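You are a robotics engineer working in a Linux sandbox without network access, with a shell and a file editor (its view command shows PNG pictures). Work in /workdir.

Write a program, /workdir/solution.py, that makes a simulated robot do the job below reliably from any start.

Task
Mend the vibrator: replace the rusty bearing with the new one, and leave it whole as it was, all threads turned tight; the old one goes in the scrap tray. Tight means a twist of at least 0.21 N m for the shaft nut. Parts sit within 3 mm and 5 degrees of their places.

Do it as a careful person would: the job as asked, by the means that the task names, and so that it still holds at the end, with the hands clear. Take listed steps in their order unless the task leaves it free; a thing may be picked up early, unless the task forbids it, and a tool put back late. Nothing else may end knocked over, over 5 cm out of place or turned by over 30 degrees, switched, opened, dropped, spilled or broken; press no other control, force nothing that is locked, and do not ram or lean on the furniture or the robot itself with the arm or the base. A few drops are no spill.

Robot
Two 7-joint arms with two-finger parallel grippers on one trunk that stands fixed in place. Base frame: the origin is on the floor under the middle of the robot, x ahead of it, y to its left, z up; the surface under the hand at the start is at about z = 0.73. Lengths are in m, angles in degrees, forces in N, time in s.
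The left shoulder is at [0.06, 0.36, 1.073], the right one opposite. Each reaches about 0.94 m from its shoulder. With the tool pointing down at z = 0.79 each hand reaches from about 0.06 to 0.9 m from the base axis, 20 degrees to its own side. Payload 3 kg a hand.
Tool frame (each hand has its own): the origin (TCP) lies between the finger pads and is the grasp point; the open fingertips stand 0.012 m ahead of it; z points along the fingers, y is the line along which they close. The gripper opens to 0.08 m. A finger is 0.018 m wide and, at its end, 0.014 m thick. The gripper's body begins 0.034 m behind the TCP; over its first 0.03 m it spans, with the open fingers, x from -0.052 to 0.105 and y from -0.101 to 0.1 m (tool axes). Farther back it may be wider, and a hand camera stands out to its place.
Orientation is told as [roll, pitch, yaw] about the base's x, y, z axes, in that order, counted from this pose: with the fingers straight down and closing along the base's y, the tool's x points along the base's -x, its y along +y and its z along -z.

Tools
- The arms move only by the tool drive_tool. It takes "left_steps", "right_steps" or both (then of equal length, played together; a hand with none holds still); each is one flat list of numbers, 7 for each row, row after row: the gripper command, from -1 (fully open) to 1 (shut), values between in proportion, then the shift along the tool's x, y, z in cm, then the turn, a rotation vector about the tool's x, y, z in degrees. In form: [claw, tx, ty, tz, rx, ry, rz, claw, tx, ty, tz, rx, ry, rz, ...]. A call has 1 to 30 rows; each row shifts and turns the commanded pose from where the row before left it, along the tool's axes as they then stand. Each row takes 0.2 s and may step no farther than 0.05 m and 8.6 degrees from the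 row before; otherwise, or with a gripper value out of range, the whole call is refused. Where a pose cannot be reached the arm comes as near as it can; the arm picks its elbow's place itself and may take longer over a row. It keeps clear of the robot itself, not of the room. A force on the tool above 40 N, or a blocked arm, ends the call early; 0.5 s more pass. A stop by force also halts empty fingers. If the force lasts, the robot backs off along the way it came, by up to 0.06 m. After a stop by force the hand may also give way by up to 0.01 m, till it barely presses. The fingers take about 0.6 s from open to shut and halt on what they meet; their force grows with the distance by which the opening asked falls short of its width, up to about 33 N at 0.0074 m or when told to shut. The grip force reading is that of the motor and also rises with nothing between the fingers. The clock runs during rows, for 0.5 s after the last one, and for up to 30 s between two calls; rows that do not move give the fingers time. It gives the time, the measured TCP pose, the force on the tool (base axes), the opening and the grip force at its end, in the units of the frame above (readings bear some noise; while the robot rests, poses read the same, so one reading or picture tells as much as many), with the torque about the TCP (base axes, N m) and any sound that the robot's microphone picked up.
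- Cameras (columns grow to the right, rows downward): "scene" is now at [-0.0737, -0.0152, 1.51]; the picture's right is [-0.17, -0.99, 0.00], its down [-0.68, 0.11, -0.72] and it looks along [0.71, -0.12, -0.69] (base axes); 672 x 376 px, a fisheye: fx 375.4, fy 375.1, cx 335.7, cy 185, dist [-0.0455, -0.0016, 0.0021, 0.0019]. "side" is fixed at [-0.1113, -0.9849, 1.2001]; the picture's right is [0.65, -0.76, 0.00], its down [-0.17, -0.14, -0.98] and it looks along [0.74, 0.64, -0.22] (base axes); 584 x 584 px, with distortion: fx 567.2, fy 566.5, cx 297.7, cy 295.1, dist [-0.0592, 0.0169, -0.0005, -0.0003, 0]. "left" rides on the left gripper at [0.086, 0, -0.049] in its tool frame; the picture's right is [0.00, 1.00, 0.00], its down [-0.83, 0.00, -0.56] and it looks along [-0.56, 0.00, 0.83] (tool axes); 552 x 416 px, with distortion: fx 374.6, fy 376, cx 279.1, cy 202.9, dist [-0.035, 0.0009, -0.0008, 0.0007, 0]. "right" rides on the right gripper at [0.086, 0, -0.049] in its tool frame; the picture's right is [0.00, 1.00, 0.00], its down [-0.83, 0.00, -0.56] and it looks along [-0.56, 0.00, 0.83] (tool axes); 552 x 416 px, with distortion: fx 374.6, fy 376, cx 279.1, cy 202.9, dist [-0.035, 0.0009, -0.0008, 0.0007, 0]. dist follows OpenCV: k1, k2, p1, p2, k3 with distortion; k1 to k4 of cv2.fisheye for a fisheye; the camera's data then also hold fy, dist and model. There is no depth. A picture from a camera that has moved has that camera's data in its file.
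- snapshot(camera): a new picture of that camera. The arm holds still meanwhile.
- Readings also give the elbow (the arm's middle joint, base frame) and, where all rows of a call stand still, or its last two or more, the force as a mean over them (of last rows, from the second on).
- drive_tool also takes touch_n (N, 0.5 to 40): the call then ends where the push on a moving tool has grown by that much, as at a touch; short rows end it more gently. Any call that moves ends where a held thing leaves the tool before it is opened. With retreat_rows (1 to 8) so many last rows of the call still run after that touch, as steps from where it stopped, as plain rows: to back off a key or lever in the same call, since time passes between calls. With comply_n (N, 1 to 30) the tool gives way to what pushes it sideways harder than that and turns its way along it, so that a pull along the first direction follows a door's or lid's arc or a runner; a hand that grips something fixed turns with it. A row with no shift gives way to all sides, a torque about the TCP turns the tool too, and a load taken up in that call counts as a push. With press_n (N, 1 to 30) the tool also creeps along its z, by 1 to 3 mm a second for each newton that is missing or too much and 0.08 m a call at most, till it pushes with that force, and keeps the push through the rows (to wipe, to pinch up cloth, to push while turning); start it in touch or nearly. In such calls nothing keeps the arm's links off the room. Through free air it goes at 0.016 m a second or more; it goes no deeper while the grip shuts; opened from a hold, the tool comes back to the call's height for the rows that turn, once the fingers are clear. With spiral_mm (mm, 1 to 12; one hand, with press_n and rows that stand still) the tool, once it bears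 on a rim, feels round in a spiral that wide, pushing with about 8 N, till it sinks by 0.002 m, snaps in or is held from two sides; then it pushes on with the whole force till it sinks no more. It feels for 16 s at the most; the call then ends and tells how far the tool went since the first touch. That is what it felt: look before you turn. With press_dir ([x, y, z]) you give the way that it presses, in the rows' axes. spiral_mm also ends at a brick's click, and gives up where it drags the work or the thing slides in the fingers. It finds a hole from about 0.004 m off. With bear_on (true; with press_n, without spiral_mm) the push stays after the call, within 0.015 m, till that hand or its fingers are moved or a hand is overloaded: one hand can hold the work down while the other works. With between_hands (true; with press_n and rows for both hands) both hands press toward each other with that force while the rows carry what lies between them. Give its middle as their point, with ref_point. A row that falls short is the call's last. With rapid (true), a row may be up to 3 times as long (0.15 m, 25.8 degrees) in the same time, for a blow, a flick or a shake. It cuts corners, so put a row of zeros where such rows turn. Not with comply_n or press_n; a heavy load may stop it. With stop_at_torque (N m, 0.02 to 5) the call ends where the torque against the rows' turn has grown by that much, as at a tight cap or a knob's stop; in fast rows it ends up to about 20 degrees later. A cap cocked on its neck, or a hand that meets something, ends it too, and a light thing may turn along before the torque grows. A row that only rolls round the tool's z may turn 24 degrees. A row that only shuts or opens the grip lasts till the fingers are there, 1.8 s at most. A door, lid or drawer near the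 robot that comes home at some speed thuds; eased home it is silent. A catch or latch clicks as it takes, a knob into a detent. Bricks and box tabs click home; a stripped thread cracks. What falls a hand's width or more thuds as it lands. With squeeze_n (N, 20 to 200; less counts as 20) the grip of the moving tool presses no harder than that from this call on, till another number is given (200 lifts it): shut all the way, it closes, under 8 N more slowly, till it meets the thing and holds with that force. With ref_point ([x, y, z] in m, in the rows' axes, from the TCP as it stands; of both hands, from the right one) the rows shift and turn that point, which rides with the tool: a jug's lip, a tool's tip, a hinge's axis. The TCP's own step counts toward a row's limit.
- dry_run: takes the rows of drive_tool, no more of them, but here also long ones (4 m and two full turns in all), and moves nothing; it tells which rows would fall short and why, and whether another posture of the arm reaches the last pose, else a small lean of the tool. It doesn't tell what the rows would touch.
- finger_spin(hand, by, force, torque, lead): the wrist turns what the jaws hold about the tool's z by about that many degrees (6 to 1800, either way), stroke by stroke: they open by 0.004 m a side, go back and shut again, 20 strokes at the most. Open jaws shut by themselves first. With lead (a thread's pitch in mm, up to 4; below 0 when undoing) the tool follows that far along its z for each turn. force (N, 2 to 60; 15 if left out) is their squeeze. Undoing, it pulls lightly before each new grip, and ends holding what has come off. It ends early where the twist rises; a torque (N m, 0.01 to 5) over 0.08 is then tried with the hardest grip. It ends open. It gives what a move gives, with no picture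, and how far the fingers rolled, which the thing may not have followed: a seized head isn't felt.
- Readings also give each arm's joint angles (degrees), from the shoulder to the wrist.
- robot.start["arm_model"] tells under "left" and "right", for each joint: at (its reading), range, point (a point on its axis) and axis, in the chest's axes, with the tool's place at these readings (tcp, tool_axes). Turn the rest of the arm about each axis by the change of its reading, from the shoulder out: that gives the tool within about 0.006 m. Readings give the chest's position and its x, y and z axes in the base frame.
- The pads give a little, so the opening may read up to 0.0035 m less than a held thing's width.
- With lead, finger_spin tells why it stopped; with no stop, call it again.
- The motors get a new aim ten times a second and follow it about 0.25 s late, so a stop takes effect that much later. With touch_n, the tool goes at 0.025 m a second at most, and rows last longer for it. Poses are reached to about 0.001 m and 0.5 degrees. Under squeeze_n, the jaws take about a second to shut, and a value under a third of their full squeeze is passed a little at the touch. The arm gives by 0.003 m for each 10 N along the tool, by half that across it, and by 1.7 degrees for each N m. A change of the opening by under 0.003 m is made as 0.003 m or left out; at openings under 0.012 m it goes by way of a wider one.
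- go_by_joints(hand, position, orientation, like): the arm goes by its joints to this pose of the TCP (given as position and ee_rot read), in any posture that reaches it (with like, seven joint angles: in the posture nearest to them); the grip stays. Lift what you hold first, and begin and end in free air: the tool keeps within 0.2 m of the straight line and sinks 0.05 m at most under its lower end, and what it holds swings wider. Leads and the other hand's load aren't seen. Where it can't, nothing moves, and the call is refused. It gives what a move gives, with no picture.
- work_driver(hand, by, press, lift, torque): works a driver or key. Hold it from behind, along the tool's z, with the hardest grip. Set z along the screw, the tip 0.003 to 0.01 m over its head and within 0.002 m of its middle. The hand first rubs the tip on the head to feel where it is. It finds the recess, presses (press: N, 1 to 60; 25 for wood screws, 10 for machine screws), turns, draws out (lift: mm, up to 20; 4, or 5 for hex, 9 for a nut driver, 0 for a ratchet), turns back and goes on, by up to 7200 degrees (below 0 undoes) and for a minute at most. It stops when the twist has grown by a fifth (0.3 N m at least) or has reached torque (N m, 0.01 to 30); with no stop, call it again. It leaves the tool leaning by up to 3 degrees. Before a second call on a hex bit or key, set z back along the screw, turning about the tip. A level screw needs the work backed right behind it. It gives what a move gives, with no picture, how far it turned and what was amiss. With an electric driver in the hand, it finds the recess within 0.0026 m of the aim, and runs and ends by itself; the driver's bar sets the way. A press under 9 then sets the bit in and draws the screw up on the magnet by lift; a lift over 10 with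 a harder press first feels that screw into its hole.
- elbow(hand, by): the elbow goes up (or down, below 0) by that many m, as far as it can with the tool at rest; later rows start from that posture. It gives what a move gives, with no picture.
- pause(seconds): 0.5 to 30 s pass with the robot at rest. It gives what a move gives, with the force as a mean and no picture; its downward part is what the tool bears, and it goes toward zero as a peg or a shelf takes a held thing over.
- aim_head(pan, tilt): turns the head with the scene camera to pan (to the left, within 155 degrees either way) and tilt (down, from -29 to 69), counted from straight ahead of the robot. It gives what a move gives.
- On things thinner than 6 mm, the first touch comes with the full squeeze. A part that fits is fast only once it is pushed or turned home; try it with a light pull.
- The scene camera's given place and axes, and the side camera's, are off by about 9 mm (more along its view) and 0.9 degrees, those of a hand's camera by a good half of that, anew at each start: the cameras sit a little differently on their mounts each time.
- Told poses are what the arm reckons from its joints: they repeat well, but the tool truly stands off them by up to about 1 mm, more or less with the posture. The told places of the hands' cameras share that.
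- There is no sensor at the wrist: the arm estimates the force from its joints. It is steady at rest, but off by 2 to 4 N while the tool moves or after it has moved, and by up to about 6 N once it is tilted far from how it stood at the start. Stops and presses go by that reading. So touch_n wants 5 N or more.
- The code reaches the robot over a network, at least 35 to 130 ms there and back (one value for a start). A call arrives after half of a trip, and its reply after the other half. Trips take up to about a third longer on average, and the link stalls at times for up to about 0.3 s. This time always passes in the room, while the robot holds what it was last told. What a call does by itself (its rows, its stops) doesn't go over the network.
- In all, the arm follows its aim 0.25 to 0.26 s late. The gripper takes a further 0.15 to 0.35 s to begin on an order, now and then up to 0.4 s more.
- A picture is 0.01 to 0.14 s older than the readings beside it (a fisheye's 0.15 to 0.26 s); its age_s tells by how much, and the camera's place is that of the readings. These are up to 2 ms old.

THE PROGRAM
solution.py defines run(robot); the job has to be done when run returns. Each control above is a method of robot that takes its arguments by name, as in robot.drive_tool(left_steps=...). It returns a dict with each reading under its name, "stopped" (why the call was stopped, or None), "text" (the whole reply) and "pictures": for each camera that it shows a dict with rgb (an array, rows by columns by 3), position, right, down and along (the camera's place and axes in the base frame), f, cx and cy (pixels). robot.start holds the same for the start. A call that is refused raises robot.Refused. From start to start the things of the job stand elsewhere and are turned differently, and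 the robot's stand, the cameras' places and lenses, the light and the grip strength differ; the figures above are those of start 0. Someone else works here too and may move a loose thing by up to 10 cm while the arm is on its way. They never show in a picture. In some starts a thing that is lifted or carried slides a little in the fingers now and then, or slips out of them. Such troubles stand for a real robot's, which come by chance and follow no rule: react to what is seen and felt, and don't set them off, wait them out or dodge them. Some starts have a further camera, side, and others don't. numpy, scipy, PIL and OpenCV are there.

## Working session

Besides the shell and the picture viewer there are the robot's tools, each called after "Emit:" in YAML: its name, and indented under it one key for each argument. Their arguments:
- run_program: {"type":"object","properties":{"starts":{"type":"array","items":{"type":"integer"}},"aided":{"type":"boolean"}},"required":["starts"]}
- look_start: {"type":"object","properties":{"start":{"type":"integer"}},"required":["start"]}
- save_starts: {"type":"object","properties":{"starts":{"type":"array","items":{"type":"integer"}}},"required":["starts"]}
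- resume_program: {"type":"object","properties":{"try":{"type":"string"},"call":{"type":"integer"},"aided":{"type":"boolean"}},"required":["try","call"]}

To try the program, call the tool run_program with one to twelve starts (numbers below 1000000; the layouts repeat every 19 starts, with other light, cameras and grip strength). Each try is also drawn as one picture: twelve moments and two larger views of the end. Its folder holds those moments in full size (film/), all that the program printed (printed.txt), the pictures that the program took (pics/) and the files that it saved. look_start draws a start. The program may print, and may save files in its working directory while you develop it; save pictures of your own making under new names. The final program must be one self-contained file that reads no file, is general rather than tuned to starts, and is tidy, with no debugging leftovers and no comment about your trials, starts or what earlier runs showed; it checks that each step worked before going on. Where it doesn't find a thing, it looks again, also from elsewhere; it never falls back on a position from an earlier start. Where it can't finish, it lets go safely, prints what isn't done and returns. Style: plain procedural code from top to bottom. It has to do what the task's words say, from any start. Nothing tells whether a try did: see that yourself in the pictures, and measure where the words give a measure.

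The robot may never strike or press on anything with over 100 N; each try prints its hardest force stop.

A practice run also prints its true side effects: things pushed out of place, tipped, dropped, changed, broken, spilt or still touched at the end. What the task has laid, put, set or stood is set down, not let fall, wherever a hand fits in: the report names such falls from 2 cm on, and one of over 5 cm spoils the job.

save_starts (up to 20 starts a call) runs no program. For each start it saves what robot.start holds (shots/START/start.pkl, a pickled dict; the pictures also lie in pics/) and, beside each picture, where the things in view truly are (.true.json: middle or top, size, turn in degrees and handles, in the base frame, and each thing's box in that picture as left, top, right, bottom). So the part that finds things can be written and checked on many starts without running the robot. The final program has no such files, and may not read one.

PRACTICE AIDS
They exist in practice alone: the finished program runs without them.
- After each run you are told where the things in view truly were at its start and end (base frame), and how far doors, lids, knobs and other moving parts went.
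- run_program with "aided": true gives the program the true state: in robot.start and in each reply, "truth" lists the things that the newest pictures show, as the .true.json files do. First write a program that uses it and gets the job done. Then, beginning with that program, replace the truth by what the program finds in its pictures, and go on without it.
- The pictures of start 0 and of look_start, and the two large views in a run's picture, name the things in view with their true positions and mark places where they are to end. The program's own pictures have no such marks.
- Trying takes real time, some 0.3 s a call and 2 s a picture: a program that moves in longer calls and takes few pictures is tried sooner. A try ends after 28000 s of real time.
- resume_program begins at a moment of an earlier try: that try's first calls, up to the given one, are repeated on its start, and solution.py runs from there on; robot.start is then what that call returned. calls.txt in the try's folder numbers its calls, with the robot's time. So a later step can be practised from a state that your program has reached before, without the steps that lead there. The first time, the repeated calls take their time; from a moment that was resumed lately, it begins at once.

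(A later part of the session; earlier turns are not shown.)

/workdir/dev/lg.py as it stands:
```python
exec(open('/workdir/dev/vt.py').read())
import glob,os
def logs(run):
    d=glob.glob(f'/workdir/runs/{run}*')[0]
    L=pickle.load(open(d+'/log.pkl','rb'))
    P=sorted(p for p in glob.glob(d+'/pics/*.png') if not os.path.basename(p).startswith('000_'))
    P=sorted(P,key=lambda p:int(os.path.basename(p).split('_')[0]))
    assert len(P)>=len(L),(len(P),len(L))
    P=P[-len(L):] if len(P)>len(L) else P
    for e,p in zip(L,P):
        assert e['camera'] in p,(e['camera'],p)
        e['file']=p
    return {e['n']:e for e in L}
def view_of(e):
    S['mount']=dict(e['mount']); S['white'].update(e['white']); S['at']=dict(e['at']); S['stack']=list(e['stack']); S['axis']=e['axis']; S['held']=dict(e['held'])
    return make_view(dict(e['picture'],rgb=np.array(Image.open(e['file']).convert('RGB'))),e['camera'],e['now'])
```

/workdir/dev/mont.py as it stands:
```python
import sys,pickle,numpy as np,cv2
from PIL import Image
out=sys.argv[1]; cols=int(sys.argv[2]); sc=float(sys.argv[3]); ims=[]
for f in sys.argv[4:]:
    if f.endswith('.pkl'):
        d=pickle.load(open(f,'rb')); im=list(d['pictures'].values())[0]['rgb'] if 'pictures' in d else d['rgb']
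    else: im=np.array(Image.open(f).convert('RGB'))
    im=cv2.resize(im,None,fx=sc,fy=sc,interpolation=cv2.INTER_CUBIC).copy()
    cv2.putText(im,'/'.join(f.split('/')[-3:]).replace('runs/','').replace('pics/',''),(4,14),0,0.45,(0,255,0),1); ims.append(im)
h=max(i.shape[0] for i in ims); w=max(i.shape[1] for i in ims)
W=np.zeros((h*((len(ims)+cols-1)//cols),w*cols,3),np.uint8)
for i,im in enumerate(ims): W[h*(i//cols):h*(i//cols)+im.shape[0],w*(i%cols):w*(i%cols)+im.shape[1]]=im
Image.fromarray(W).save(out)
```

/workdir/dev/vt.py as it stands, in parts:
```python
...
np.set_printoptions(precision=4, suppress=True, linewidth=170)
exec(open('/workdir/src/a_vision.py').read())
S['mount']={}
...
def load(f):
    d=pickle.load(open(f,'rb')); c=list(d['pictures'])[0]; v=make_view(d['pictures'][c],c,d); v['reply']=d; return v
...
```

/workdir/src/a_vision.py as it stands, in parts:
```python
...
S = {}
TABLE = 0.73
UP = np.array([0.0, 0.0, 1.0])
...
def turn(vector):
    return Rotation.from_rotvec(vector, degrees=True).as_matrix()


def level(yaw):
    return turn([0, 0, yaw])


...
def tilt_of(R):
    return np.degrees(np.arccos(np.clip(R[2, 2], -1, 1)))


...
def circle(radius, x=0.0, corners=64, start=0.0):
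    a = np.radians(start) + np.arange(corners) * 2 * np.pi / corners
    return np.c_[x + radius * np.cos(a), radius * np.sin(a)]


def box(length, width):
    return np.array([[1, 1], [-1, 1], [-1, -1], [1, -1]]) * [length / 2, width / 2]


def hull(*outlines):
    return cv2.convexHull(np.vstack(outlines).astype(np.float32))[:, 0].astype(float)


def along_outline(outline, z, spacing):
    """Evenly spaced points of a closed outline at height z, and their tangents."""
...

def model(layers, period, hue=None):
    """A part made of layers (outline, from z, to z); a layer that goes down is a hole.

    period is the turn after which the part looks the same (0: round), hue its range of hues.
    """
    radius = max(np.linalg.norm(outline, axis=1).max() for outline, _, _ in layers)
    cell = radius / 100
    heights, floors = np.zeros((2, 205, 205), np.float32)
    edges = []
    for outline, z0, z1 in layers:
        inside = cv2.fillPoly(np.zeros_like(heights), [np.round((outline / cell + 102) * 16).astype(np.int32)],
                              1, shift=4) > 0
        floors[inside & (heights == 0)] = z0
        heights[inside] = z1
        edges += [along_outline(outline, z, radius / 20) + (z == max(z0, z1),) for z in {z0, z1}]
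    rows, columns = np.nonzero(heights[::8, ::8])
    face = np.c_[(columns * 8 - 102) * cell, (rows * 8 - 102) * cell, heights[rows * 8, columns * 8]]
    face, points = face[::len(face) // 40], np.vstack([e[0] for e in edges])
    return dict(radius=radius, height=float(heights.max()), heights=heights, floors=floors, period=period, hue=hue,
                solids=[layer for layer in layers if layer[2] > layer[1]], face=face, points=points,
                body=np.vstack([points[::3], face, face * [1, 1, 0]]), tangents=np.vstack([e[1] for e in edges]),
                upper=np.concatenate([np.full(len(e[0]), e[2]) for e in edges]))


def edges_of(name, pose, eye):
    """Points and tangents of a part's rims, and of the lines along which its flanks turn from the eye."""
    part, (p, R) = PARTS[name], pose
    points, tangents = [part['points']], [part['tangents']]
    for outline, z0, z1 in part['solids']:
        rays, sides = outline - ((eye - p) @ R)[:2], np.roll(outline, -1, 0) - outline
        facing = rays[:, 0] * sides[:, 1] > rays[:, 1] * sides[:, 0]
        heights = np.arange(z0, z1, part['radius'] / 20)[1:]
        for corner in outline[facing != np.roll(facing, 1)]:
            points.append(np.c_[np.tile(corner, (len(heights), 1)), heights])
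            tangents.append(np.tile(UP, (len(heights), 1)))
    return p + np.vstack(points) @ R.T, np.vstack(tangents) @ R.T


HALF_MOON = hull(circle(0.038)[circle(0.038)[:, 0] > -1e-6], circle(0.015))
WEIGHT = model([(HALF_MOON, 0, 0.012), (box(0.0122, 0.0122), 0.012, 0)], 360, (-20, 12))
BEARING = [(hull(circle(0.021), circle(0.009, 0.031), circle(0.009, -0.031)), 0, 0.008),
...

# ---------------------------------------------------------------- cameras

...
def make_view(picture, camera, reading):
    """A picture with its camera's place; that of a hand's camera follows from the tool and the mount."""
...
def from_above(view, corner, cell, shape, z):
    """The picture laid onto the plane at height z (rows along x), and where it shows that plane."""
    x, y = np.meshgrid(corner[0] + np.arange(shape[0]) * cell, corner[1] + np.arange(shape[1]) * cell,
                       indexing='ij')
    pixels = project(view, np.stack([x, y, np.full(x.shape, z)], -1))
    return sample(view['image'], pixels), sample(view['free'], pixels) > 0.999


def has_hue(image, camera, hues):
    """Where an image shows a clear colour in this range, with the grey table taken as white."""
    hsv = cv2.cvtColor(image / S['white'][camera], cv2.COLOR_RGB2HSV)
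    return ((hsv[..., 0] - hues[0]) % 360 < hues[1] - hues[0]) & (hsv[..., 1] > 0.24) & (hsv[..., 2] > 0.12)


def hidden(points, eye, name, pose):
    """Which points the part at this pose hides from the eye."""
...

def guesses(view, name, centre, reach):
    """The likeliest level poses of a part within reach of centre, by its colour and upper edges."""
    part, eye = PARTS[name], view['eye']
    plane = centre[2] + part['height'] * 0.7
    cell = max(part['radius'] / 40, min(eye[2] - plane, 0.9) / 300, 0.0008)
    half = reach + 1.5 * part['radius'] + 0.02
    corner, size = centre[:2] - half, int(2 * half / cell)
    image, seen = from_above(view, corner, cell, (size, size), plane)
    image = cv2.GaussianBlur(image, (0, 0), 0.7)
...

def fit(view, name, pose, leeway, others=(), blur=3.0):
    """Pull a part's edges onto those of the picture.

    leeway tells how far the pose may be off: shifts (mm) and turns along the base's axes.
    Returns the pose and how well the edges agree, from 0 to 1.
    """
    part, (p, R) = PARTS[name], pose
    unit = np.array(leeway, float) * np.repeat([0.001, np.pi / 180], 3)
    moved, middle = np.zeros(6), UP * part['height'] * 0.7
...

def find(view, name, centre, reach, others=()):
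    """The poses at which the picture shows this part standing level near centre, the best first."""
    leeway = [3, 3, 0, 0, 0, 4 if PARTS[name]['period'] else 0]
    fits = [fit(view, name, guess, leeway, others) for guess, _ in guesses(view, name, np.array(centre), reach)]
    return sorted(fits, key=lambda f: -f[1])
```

View /workdir/start0/pics/000_scene.png

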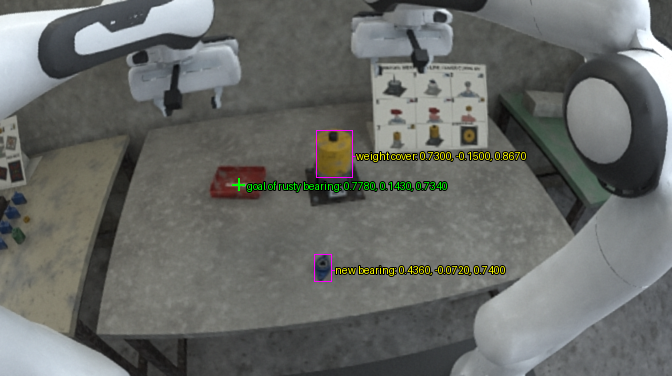

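View /workdir/runs/015_start3/film.png

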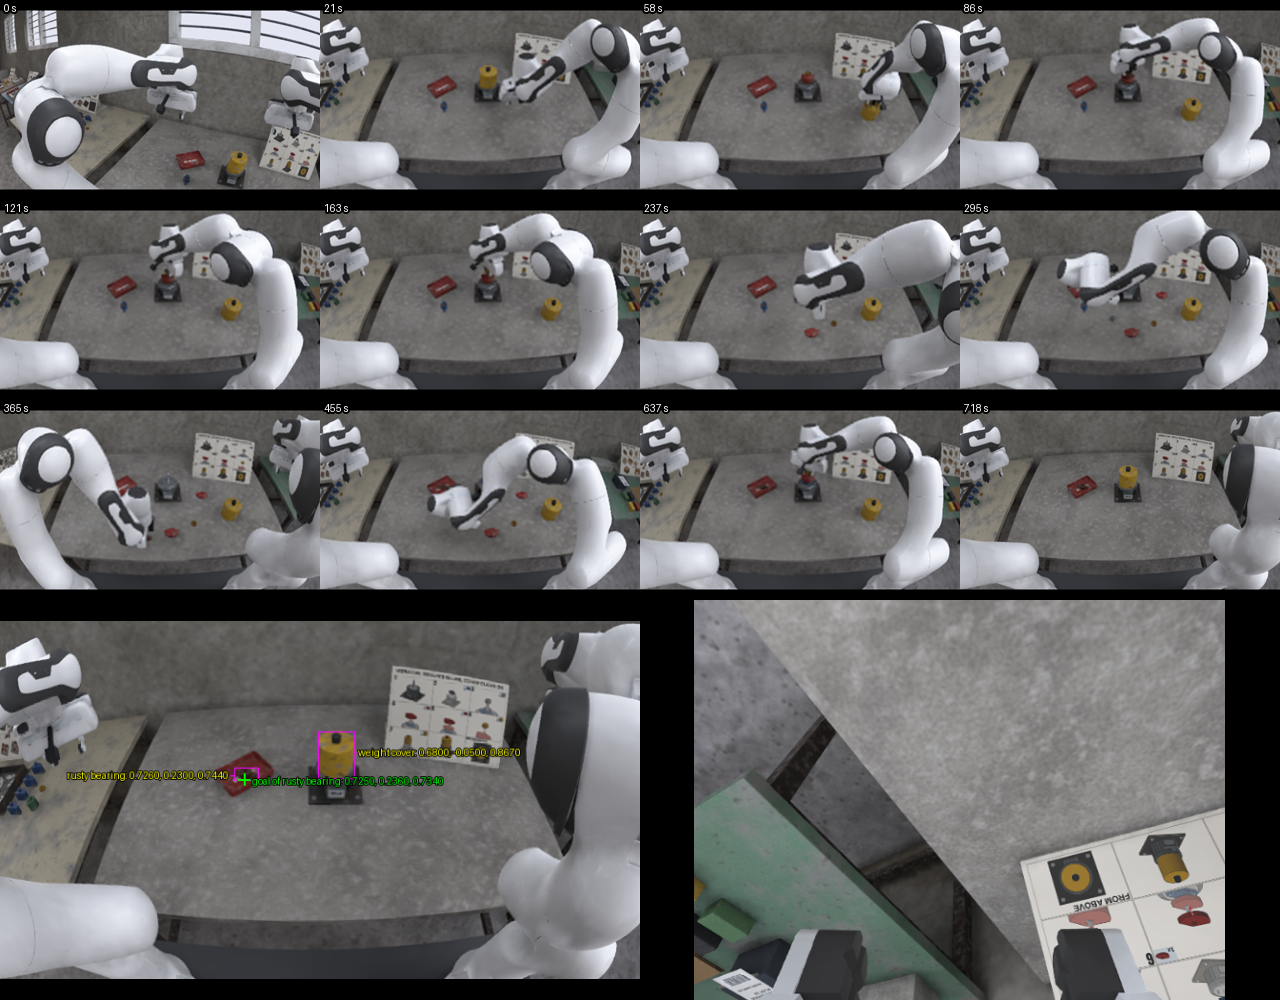

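```bash
cd /workdir; cat shots/0/pics/000_scene.true.json; echo; grep -n "TW\|TIGHT\|WEIGHT\|COVER" runs/015_start3/printed.txt; grep -n "^==" runs/015_start3/printed.txt | head -60; tail -5 runs/015_start3/printed.txt | cut -c1-400
```

```text
{"time_s": 0.0, "things": [{"name": "new bearing", "centre": [0.436, -0.072, 0.74], "size": [0.08, 0.042, 0.02], "yaw": -19.0, "tilt": 0, "foot_top_z": [0.73, 0.75], "box": [314, 254, 331, 281]}, {"name": "weight cover", "centre": [0.73, -0.15, 0.867], "size": [0.102, 0.102, 0.113], "yaw": -90.0, "tilt": 0, "foot_top_z": [0.81, 0.923], "box": [316, 130, 352, 177]}, {"name": "scrap tray", "top": [0.778, 0.143, 0.734], "size": [0.148, 0.108], "yaw": -102.0}]}
442:TW 6 -31.99703641123193 -0.05 -0.11
450:TW 7 -31.99703656398674 -0.1 -0.03
457:TW 8 175.29879723224087 -0.16 -0.05
460:TW 8 143.99906062517533 -0.16 0.2
462:TW+ 140.9992259629463 0.07
464:TW+ 137.99939404428926 0.2
466:TW+ 134.99956302782223 0.21
467:TIGHT 0.37
476:WEIGHT -1.585660727777082
498:COVER ['snap'] -0.0005537341575956312
28:== take_off ['cover']
40:== set_down ['cover']
50:== take_off ['nut']
114:== set_down ['nut']
124:== take_off ['upper weight']
138:== set_down ['upper weight']
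148:== take_off ['lower weight']
161:== set_down ['lower weight']
171:== take_off ['spacer']
182:== set_down ['spacer']
192:== take_off ['old bearing']
207:== set_down ['old bearing']
217:== scrap ['old bearing']
238:== pick_up ['old bearing', 'left', np.float64(270.113903307141), 0]
261:== put_on ['new bearing']
262:== restage ['new bearing']
263:== pick_up ['new bearing', 'right', np.float64(96.0), 0]
275:== set_down ['new bearing']
285:== pick_up ['new bearing', 'right', np.float64(124.51975152147646), 42]
310:== put_on ['spacer']
311:== pick_up ['spacer', 'right', 125, 42]
337:== put_on ['lower weight']
338:== pick_up ['lower weight', 'right', np.float64(89.96512195663854), 0]
360:== put_on ['upper weight']
361:== pick_up ['upper weight', 'right', np.float64(90.11051132106522), 0]
388:== put_on ['nut']
389:== pick_up ['nut', 'right', 0, 0]
477:== put_on ['cover']
478:== pick_up ['cover', 'right', 0, 0]
#388 [713] look<put_on<run<run PIC right
      find cover [679.7, -49.7, 810.0] yaw 0.0 tilt 0.0 q 0.71 []
#389 [714] move<rise<travel<park r n=2  p [0.6799, -0.0492, 0.9695] e [0.2, 0.1, 0.1] F [1.3, 1.3, 0.1] Mz -0.12 o 0.0499 g 0.1 
#390 [718] move<travel<park<run r n=16  p [0.4199, -0.5594, 1.1119] e [0.3, -0.1, -29.2] F [-1.2, 2.1, 1.3] Mz -0.18 o 0.0499 g 0.0 
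END 717.8 calls 390 pics 51 cpu 9
```

```bash
cd /workdir; ls runs/016_start17/pics runs/017_start6/pics runs/018_start17/pics runs/013_start0/pics | head -80; ls runs/002_start0/pics runs/003_start0/pics; grep -n "left the tool" -B3 -A3 runs/01[35]_*/printed.txt | cut -c1-330
```

```text
runs/013_start0/pics:
000_left.json
000_left.png
000_right.json
000_right.png
000_scene.json
000_scene.png
000_side.json
000_side.png
006_scene.json
006_scene.png
009_right.json
009_right.png
012_right.json
012_right.png
014_right.json
014_right.png
017_right.json
017_right.png
019_right.json
019_right.png
021_right.json
021_right.png
025_right.json
025_right.png
034_right.json
034_right.png
048_right.json
048_right.png
053_right.json
053_right.png
062_right.json
062_right.png
108_right.json
108_right.png
115_right.json
115_right.png
126_right.json
126_right.png
134_right.json
134_right.png

runs/016_start17/pics:
174_scene.json
174_scene.png
176_scene.json
176_scene.png
178_scene.json
178_scene.png
180_scene.json
180_scene.png
182_scene.json
182_scene.png

runs/017_start6/pics:
131_scene.json
131_scene.png
133_scene.json
133_scene.png
135_scene.json
135_scene.png
137_scene.json
137_scene.png
139_scene.json
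139_scene.png

runs/018_start17/pics:
176_left.json
176_left.png
178_left.json
178_left.png
180_left.json
180_left.png
183_scene.json
183_scene.png
runs/002_start0/pics:
000_left.json
000_left.png
000_right.json
000_right.png
000_scene.json
000_scene.png
000_side.json
000_side.png
002_right.json
002_right.png
004_right.json
004_right.png
013_right.json
013_right.png
025_right.json
025_right.png
034_right.json
034_right.png
037_right.json
037_right.png
039_right.json
039_right.png
041_right.json
041_right.png
044_right.json
044_right.png
047_right.json
047_right.png
048_side.json
048_side.png

runs/003_start0/pics:
038_right.json
038_right.png
042_right.json
042_right.png
045_right.json
045_right.png
048_right.json
048_right.png
051_right.json
051_right.png
053_right.json
053_right.png
059_right.json
059_right.png
063_right.json
063_right.png
065_right.json
065_right.png
067_right.json
067_right.png
069_right.json
069_right.png
runs/013_start0/printed.txt-144-== set_down ['lower weight']
runs/013_start0/printed.txt-145-#113 [208] move<rise<travel<set_down r n=2  p [0.7193, -0.1498, 0.9508] e [0.1, 0.3, 90.0] F [-0.4, 0.9, -3.4] Mz 0.03 o 0.0524 g 33.0 
runs/013_start0/printed.txt-146-#114 [210] move<travel<set_down<take_off r n=7  p [0.5486, -0.0203, 0.9504] e [0.1, 0.3, 90.0] F [-0.3, 0.4, -2.9] Mz 0.08 o 0.0524 g 32.7 
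runs/013_start0/printed.txt:147:#115 [211] move<travel<set_down<take_off r n=6  p [0.5487, -0.0204, 0.8454] e [0.0, 0.5, 90.0] F [0.4, 0.9, -1.4] Mz -0.04 o 0.0 g 23.4 stopped in row 3 (right hand): the held thing left the tool;  is now the measured one heard: thud
runs/013_start0/printed.txt-148-Traceback (most recent call last):
runs/013_start0/printed.txt-149-  File "solution.py", line 1233, in run
runs/013_start0/printed.txt-150-    try: _run(robot)
--
runs/013_start0/printed.txt-169-    touched = drive(hand, rows_between(hand, S['aim'][hand], goal, step) + still(hand), **options)
runs/013_start0/printed.txt-170-  File "solution.py", line 461, in drive
runs/013_start0/printed.txt-171-    raise RuntimeError(stopped)
runs/013_start0/printed.txt:172:RuntimeError: stopped in row 3 (right hand): the held thing left the tool; the commanded pose is now the measured one
runs/013_start0/printed.txt-173-Traceback (most recent call last):
runs/013_start0/printed.txt-174-  File "solution.py", line 1233, in run
runs/013_start0/printed.txt-175-    try: _run(robot)
--
runs/013_start0/printed.txt-194-    touched = drive(hand, rows_between(hand, S['aim'][hand], goal, step) + still(hand), **options)
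runs/013_start0/printed.txt-195-  File "solution.py", line 461, in drive
runs/013_start0/printed.txt-196-    raise RuntimeError(stopped)
runs/013_start0/printed.txt:197:RuntimeError: stopped in row 3 (right hand): the held thing left the tool; the commanded pose is now the measured one
runs/013_start0/printed.txt-198-
runs/013_start0/printed.txt-199-END 210.8 calls 115 pics 16 cpu 3
--
runs/015_start17/printed.txt-175-#140 [253] move<feel<take_off<run l n=14 {'touch_n': 12} p [0.6796, 0.0994, 0.9164] e [0.0, 41.8, -125.0] F [-1.3, -0.5, -1.5] Mz -0.11 o 0.0265 g 34.3 
runs/015_start17/printed.txt-176-== set_down ['spacer']
runs/015_start17/printed.txt-177-#141 [254] move<rise<travel<set_down l n=2  p [0.6798, 0.0999, 0.9506] e [0.0, 42.0, -125.1] F [0.4, 0.2, -2.3] Mz 0.13 o 0.0265 g 33.8 
runs/015_start17/printed.txt:178:#142 [256] move<travel<set_down<take_off l n=8  p [0.68, 0.3598, 0.951] e [0.1, 41.9, -125.1] F [-0.8, -0.7, -1.0] Mz 0.01 o 0.0 g 26.2 stopped in row 8 (left hand): the held thing left the tool;  is now the measured one heard: thud
runs/015_start17/printed.txt-179-^^^^^^^^^^^^^^^^^^^^^^^^^^^^^^
runs/015_start17/printed.txt-180-  File "solution.py", line 1250, in inner
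runs/015_start17/printed.txt-181-    return f(*a, **k)
--
runs/015_start17/printed.txt-189-    touched = drive(hand, rows_between(hand, S['aim'][hand], goal, step) + still(hand), **options)
runs/015_start17/printed.txt-190-  File "solution.py", line 482, in drive
runs/015_start17/printed.txt-191-    raise RuntimeError(stopped)
runs/015_start17/printed.txt:192:RuntimeError: stopped in row 8 (left hand): the held thing left the tool; the commanded pose is now the measured one
runs/015_start17/printed.txt-193-
runs/015_start17/printed.txt-194-END 256.1 calls 142 pics 18 cpu 4
--
runs/015_start6/printed.txt-127-#102 [190] move<feel<take_off<run r n=9 {'touch_n': 12} p [0.668, -0.1018, 0.913] e [0.1, 0.0, 97.3] F [0.3, 0.0, -3.1] Mz -0.23 o 0.0525 g 42.6 
runs/015_start6/printed.txt-128-== set_down ['upper weight']
runs/015_start6/printed.txt-129-#103 [191] move<rise<travel<set_down r n=2  p [0.6677, -0.1011, 0.9503] e [0.1, 0.0, 97.3] F [1.0, 0.1, -3.0] Mz -0.14 o 0.0525 g 42.5 
runs/015_start6/printed.txt:130:#104 [193] move<travel<set_down<take_off r n=8  p [0.4854, -0.1018, 0.95] e [0.3, -0.2, 97.2] F [0.8, -0.7, 0.6] Mz -0.15 o 0.0237 g 0.0 stopped in row 5 (right hand): the held thing left the tool;  is now the measured one heard: thud
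runs/015_start6/printed.txt-131-^^^^^^^^^^^^^^^^^^^^^^^^^^^^^
runs/015_start6/printed.txt-132-  File "solution.py", line 1250, in inner
runs/015_start6/printed.txt-133-    return f(*a, **k)
--
runs/015_start6/printed.txt-141-    touched = drive(hand, rows_between(hand, S['aim'][hand], goal, step) + still(hand), **options)
runs/015_start6/printed.txt-142-  File "solution.py", line 482, in drive
runs/015_start6/printed.txt-143-    raise RuntimeError(stopped)
runs/015_start6/printed.txt:144:RuntimeError: stopped in row 5 (right hand): the held thing left the tool; the commanded pose is now the measured one
runs/015_start6/printed.txt-145-
runs/015_start6/printed.txt-146-END 192.9 calls 104 pics 14 cpu 3
```

```bash
cd /workdir; python dev/mont.py /tmp/m.png 3 1 runs/002_start0/pics/002_right.png runs/002_start0/pics/004_right.png runs/002_start0/pics/013_right.png runs/018_start17/pics/176_left.png runs/018_start17/pics/178_left.png runs/018_start17/pics/180_left.png; python dev/mont.py /tmp/m2.png 2 1 runs/017_start6/pics/131_scene.png runs/017_start6/pics/133_scene.png runs/016_start17/pics/174_scene.png runs/018_start17/pics/183_scene.png
```

```text
(no output)
```

View /tmp/m.png

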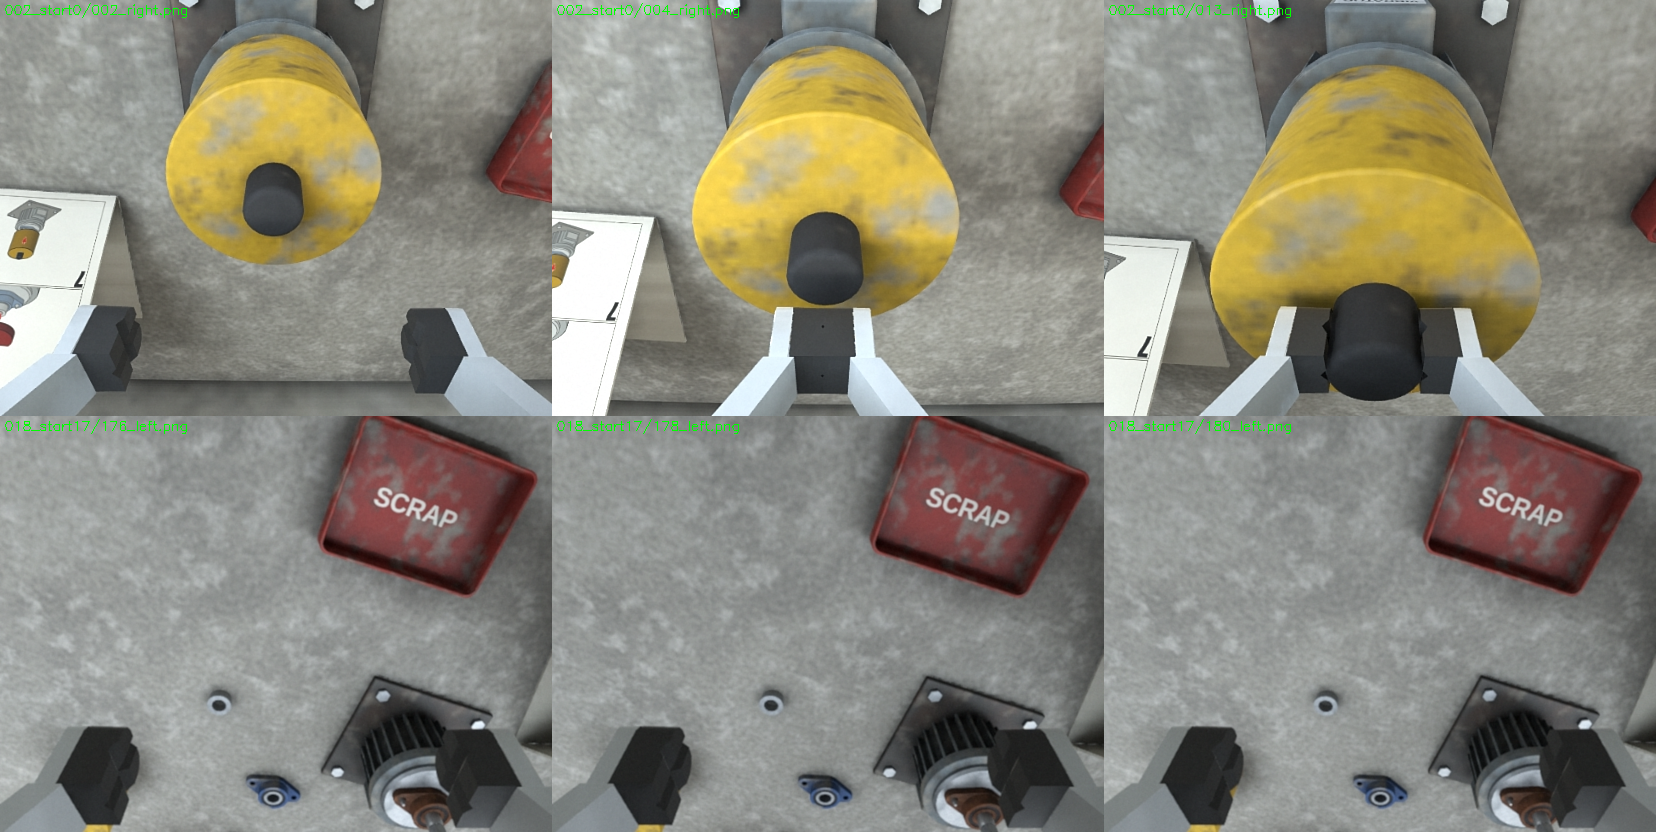

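View /tmp/m2.png

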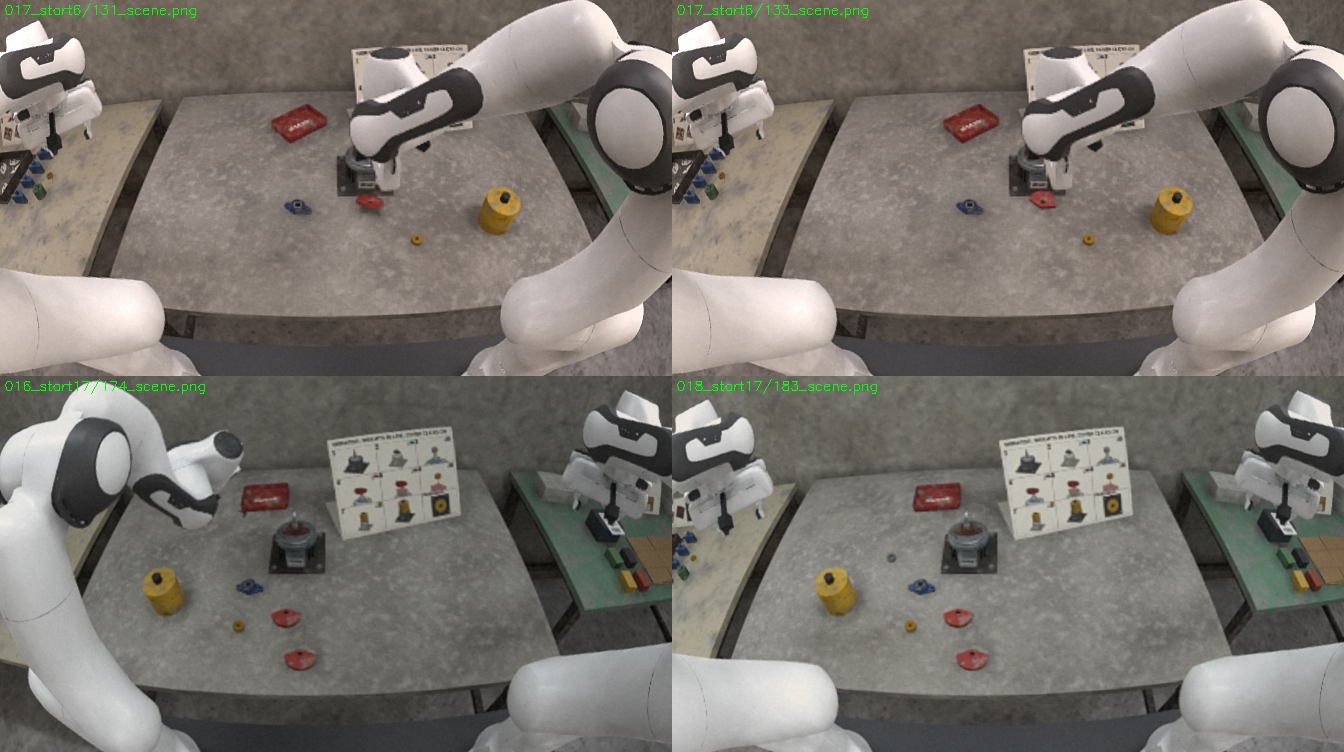

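```bash
cd /workdir/src; cp a_vision.py ../dev/a_vision_v2.py; python - <<'EOF'
s=open('a_vision.py').read()
old=s[s.index('def model(layers'):s.index('def edges_of')]
new='''def model(layers, period, hue, toppled):
    """A part made of layers (outline, from z, to z); a layer that goes down is a hole.

    period is the turn after which the part looks the same (0: round) and hue its range of hues.
    toppled lists the other ways in which it can lie, as a tip and a turn about its own axis.
    """
    radius = max(np.linalg.norm(outline, axis=1).max() for outline, _, _ in layers)
    cell = radius / 100
    heights, floors = np.zeros((2, 205, 205), np.float32)
    edges = []
    for outline, z0, z1 in layers:
        inside = cv2.fillPoly(np.zeros_like(heights), [np.round((outline / cell + 102) * 16).astype(np.int32)],
                              1, shift=4) > 0
        floors[inside & (heights == 0)] = z0
        heights[inside] = z1
        edges += [along_outline(outline, z, radius / 20) for z in {z0, z1}]
    rows, columns = 8 * np.array(np.nonzero(heights[::8, ::8]))
    points, spots = np.vstack([e[0] for e in edges]), (np.c_[columns, rows] - 102) * cell
    top, floor = (np.c_[spots, z[rows, columns]][::len(spots) // 40] for z in (heights, floors))
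    return dict(radius=radius, height=float(heights.max()), heights=heights, floors=floors, period=period, hue=hue,
                solids=[layer for layer in layers if layer[2] > layer[1]], body=np.vstack([points[::3], top, floor]),
                core=floor + (top - floor) * np.resize([0.9, 0.2, 0.6], (len(top), 1)),
                points=points, tangents=np.vstack([e[1] for e in edges]),
                toppled=[turn([0, tip, 0]) @ level(spin) for tip, spin in toppled])


'''
s=s.replace(old,new)
old=s[s.index("WEIGHT = model("):s.index('# ---------------------------------------------------------------- cameras')]
new='''WEIGHT = model([(HALF_MOON, 0, 0.012), (box(0.0122, 0.0122), 0.012, 0)], 360, (-20, 12), [(90, 0), (90, 157)])
BEARING = [(hull(circle(0.021), circle(0.009, 0.031), circle(0.009, -0.031)), 0, 0.008),
           (circle(0.0039, 0.031), 0.008, 0), (circle(0.0039, -0.031), 0.008, 0),
           (circle(0.020), 0.008, 0.020), (circle(0.0165), 0.020, 0.020),
           (circle(0.0118), 0.020, 0.020), (circle(0.0085), 0.020, 0)]
PARTS = {
    'cover': model([(circle(0.0498), 0, 0.0907), (circle(0.0126), 0.0907, 0.1126)], 0, (32, 68), [(90, 0)]),
    'nut': model([(circle(0.009), 0, 0.0054), (circle(0.015, corners=12), 0.0054, 0.0164),
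                  (circle(0.00425), 0.0164, 0)], 30, (28, 68), [(180, 0), (90, 15), (42, 15)]),
    'upper weight': WEIGHT,
    'lower weight': WEIGHT,
    'spacer': model([(circle(0.014), 0, 0.012), (circle(0.0085), 0.012, 0)], 0, None, [(90, 0)]),
    'old bearing': model(BEARING, 180, (8, 36), [(180, 0), (92, 67), (92, -67)]),
    'new bearing': model(BEARING, 180, (195, 245), [(180, 0), (92, 67), (92, -67)]),
    'tray': model([(hull(*[circle(0.01) + corner for corner in box(0.1395, 0.0995)]), 0.003, 0.0285)], 180,
                  (-20, 12), []),
    'shaft': model([(circle(0.008), 0, 0.056), (circle(0.004), 0.056, 0.074)], 0, None, []),
}


'''
s=s.replace(old,new)
old=s[s.index("def guesses("):s.index('def fit(view')]
new='''def guesses(view, name, centre, reach, rest=np.eye(3)):
    """The likeliest poses of a part within reach of centre, by its colour and edges; rest tells how it lies."""
    part, eye = PARTS[name], view['eye']
    heights = part['body'] @ rest[2]
    plane, origin = centre[2] + np.ptp(heights) * 0.7, centre - UP * heights.min() * (tilt_of(rest) > 0)
    cell = max(part['radius'] / 40, min(eye[2] - plane, 0.9) / 300, 0.0008)
    half = reach + 1.5 * max(part['radius'], part['height']) + 0.02
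    corner, size = centre[:2] - half, int(2 * half / cell)
    image, seen = from_above(view, corner, cell, (size, size), plane)
    image = cv2.GaussianBlur(image, (0, 0), 0.7)
    slope = np.gradient(image, axis=0) + 1j * np.gradient(image, axis=1)
    edge = (slope ** 2).sum(2) / ((np.abs(slope) ** 2).sum(2) + 80)
    edge *= cv2.erode(seen.astype(np.uint8), np.ones((7, 7)))
    edge = cv2.GaussianBlur(edge.real, (0, 0), 1) + 1j * cv2.GaussianBlur(edge.imag, (0, 0), 1)
    paint = has_hue(image, view['camera'], part['hue']) & seen if part['hue'] else seen

    def look_up(grid, places, points):
        gain = (eye[2] - plane) / (eye[2] - origin[2] - points[:, 2])
        index = [np.clip((((places[:, k, None] + points[:, k] - eye[k]) * gain + eye[k] - corner[k]) / cell
                          + 0.5).astype(int), 0, size - 1) for k in (0, 1)]
        return grid[index[0], index[1]]

    steps = np.arange(-reach, reach + cell, 1.5 * cell)
    places = np.stack(np.meshgrid(steps, steps), -1).reshape(-1, 2)
    places = centre[:2] + places[np.linalg.norm(places, axis=1) <= reach + cell]
    around = np.vstack([part['core'][::4] @ (level(yaw) @ rest).T for yaw in range(0, 360, 90)])
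    places = places[look_up(paint, places, around).mean(1) > 0.15]
    best, best_yaw = np.full(len(places), -1.0), np.zeros(len(places))
    for yaw in np.arange(0, (part['period'] or 1) if abs(rest[2, 2]) > 0.99 else 360, 6):
        R = level(yaw) @ rest
        points, tangents = (values[::3] for values in edges_of(name, (origin, R), eye))
        shown = ~hidden(points, eye, name, (origin, R))
        course = ((tangents + (eye - points) * tangents[:, 2:] / (points - eye)[:, 2:]) @ [1, 1j, 0])[shown]
        score = -(look_up(edge, places, points[shown] - origin) @ np.exp(-2j * np.angle(course))).real / shown.sum()
        score += 0.3 * look_up(paint, places, part['core'] @ R.T).mean(1)
        best_yaw[score > best] = yaw
        best = np.maximum(best, score)
    found = []
    while len(found) < 4 and len(best) and best.max() > 0:
        i = best.argmax()
        found.append(((np.r_[places[i], origin[2]], level(best_yaw[i]) @ rest), best[i]))
        best[np.linalg.norm(places - places[i], axis=1) < 0.3 * part['radius']] = 0
    return found


'''
s=s.replace(old,new)
old=s[s.index("def find("):]
new='''def find(view, name, centre, reach, others=(), fallen=False):
    """Poses at which the picture shows the part near centre, the best first: upright, unless it has fallen."""
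    leeway = [3, 3, 0, 0, 0, 4 if PARTS[name]['period'] else 0]
    upright = [guess for guess, _ in guesses(view, name, centre, reach)]
    fits = [fit(view, name, guess, leeway, others) for guess in upright]
    if fallen:
        toppled = [guess for rest in PARTS[name]['toppled'] for guess, _ in guesses(view, name, centre, reach, rest)]
        for guess in upright + toppled:
            pose, quality = fit(view, name, guess, [4, 4, 5, 12, 12, 6], others, blur=5)
            fits.append((pose, quality - 0.05))
    return sorted(fits, key=lambda result: -result[1])
'''
s=s.replace(old,new)
open('a_vision.py','w').write(s)
EOF
cat > /tmp/t1.py <<'EOF'
exec(open('/workdir/dev/lg.py').read())
import json
# head camera regression
for k in range(19):
    d=pickle.load(open(f'/workdir/shots/{k}/start.pkl','rb')); v=make_view(d['pictures']['scene'],'scene',d)
    im,seen=from_above(v,(0.45,-0.35),0.004,(100,140),TABLE); 
    if seen.sum()<100: continue
    S['white']['scene']=np.median(im[seen],axis=0)
    T={t['name']:t for t in json.load(open(f'/workdir/shots/{k}/pics/000_scene.true.json'))['things']}
    out=[]
    for n,tn,z in (('cover','weight cover',.81),('tray','scrap tray',.73),('new bearing','new bearing',.73)):
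        if tn not in T: continue
        g=guesses(v,n,np.array([.7,0,z]),.55); c=T[tn].get('centre',T[tn].get('top'))
        out.append(f"{n[:3]} "+(f"{np.linalg.norm(g[0][0][0][:2]-c[:2])*1000:.0f} {g[0][1]:.2f}" if g else '-'))
    print(k,out)
for run in ('015_start3','015_start0','015_start17','015_start6'):
    L=logs(run); r=[]
    for n,e in L.items():
        for name,centre,reach,old in e['finds']:
            v=view_of(e)
            others=[]
            if name in S['stack'] and name!='cover':
                SEAT={'cover': 0.080, 'nut': 0.143, 'upper weight': 0.131, 'lower weight': 0.119, 'spacer': 0.107,'old bearing': 0.087, 'new bearing': 0.087}
                others=[(o,S['at'][o]) for o in S['stack'] if SEAT[o]>SEAT[name] and o in S['at']]+[('shaft',(np.r_[S['axis'][:2],.817],np.eye(3)))]
            t=time.time(); new=find(v,name,centre,reach,others)
            if old and new: r.append(f"{n}:{name[:5]} {np.linalg.norm(old[0][0][0]-new[0][0][0])*1000:.1f} {old[0][1]:.2f}>{new[0][1]:.2f} {time.time()-t:.1f}s")
    print(run,' | '.join(r))
EOF
python /tmp/t1.py
```

```text
0 ['cov 7 0.74', 'tra 1 0.76', 'new 7 0.61']
1 ['cov 5 0.79', 'tra 7 0.83', 'new 10 0.58']
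2 ['cov 22 0.87', 'tra 27 0.84', 'new 21 0.60']
3 ['cov 30 0.78', 'tra 28 0.77', 'new 24 0.55']
4 ['cov 15 0.87', 'tra 20 0.70', 'new 12 0.60']
5 ['cov 9 0.79', 'tra 12 0.75', 'new 10 0.58']
6 ['cov 11 0.85', 'tra 10 0.79', 'new 7 0.56']
7 ['cov 30 0.76', 'tra 24 0.68', 'new 14 0.59']
8 ['cov 37 0.81', 'tra 42 0.80', 'new 36 0.64']
9 ['cov 24 0.80', 'tra 27 0.85', 'new 26 0.68']
10 ['cov 24 0.85', 'tra 33 0.81', 'new 29 0.61']
11 ['cov 8 0.84', 'tra 13 0.78', 'new 10 0.61']
12 ['cov 8 0.73', 'tra 2 0.72', 'new 5 0.55']
13 ['cov 15 0.77', 'tra 14 0.71', 'new 10 0.49']
14 ['cov 38 0.85', 'tra 31 0.82', 'new 22 0.65']
15 ['cov 11 0.70', 'tra 9 0.71', 'new 9 0.57']
16 ['cov 9 0.78', 'tra 14 0.73', 'new 14 0.62']
17 ['cov 9 0.76', 'tra 13 0.69', 'new 7 0.59']
18 ['cov 19 0.67', 'tra 20 0.74', 'new 21 0.55']
015_start3 21:cover 0.0 0.81>0.81 0.2s | 27:cover 0.0 0.71>0.71 0.0s | 38:cover 0.0 0.72>0.72 0.1s | 42:nut 0.0 0.87>0.87 0.1s | 42:upper 0.0 0.66>0.54 0.1s | 49:nut 0.0 0.67>0.66 0.1s | 101:nut 0.0 0.84>0.83 0.1s | 107:upper 0.0 0.57>0.57 0.1s | 119:upper 0.0 0.61>0.61 0.4s | 126:lower 0.0 0.64>0.59 0.1s | 136:lower 0.0 0.63>0.64 0.4s | 142:space 0.0 0.92>0.92 0.1s | 152:space 0.0 0.74>0.74 0.2s | 160:old b 0.0 0.75>0.75 0.1s | 172:old b 0.0 0.81>0.81 0.3s | 190:tray 0.0 0.69>0.69 0.2s | 193:old b 0.0 0.74>0.74 0.3s | 202:tray 0.0 0.67>0.67 0.2s | 207:old b 0.0 0.70>0.70 0.2s | 212:new b 0.0 0.75>0.75 0.3s | 224:new b 0.0 0.71>0.71 0.3s | 228:new b 0.0 0.76>0.76 0.2s | 243:new b 0.0 0.83>0.83 0.1s | 247:space 0.0 0.71>0.71 0.2s | 263:space 0.0 0.90>0.90 0.1s | 267:lower 0.0 0.66>0.66 0.4s | 279:lower 0.0 0.66>0.66 0.1s | 283:upper 0.0 0.63>0.63 0.4s | 299:upper 0.0 0.63>0.63 0.1s | 303:nut 0.0 0.82>0.82 0.2s | 369:nut 0.0 0.76>0.76 0.1s | 369:upper 0.2 0.59>0.49 0.1s | 373:cover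 0.0 0.68>0.68 0.2s | 388:cover 0.0 0.71>0.71 0.0s
015_start0 21:cover 0.0 0.88>0.88 0.2s | 26:cover 0.0 0.77>0.77 0.0s | 37:cover 0.0 0.84>0.84 0.2s | 41:nut 0.0 0.87>0.87 0.1s | 41:upper 0.0 0.70>0.56 0.1s | 49:nut 0.0 0.82>0.82 0.1s | 85:nut 0.0 0.85>0.84 0.2s | 93:upper 0.0 0.67>0.67 0.1s | 103:upper 0.0 0.77>0.77 0.4s | 109:lower 0.0 0.64>0.64 0.1s | 120:lower 0.0 0.71>0.71 0.4s | 128:space 0.0 0.95>0.95 0.1s | 139:space 0.0 0.88>0.88 0.2s | 145:old b 0.0 0.80>0.80 0.1s | 155:old b 0.0 0.84>0.84 0.3s | 173:tray 0.0 0.66>0.66 0.2s | 176:old b 0.0 0.66>0.66 0.3s | 185:tray 0.0 0.62>0.62 0.2s | 190:old b 0.0 0.52>0.52 0.2s | 195:new b 0.0 0.81>0.81 0.3s
015_start17 21:cover 0.0 0.81>0.81 0.1s | 26:cover 0.0 0.67>0.67 0.0s | 39:cover 0.0 0.75>0.75 0.1s | 43:nut 0.0 0.83>0.83 0.1s | 43:upper 0.0 0.66>0.53 0.1s | 49:nut 0.0 0.64>0.65 0.1s | 91:nut 0.0 0.78>0.78 0.1s | 99:upper 0.0 0.51>0.51 0.1s | 109:upper 0.0 0.73>0.73 0.4s | 116:lower 0.0 0.62>0.62 0.1s | 128:lower 0.0 0.69>0.69 0.4s | 136:space 0.0 0.89>0.89 0.1s
015_start6 21:cover 0.0 0.86>0.86 0.1s | 28:cover 0.0 0.70>0.70 0.0s | 41:cover 0.0 0.73>0.73 0.2s | 45:nut 0.0 0.83>0.83 0.1s | 45:upper 0.0 0.65>0.53 0.1s | 52:nut 0.0 0.70>0.70 0.1s | 89:nut 0.0 0.84>0.84 0.2s | 97:upper 0.0 0.56>0.56 0.1s
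```

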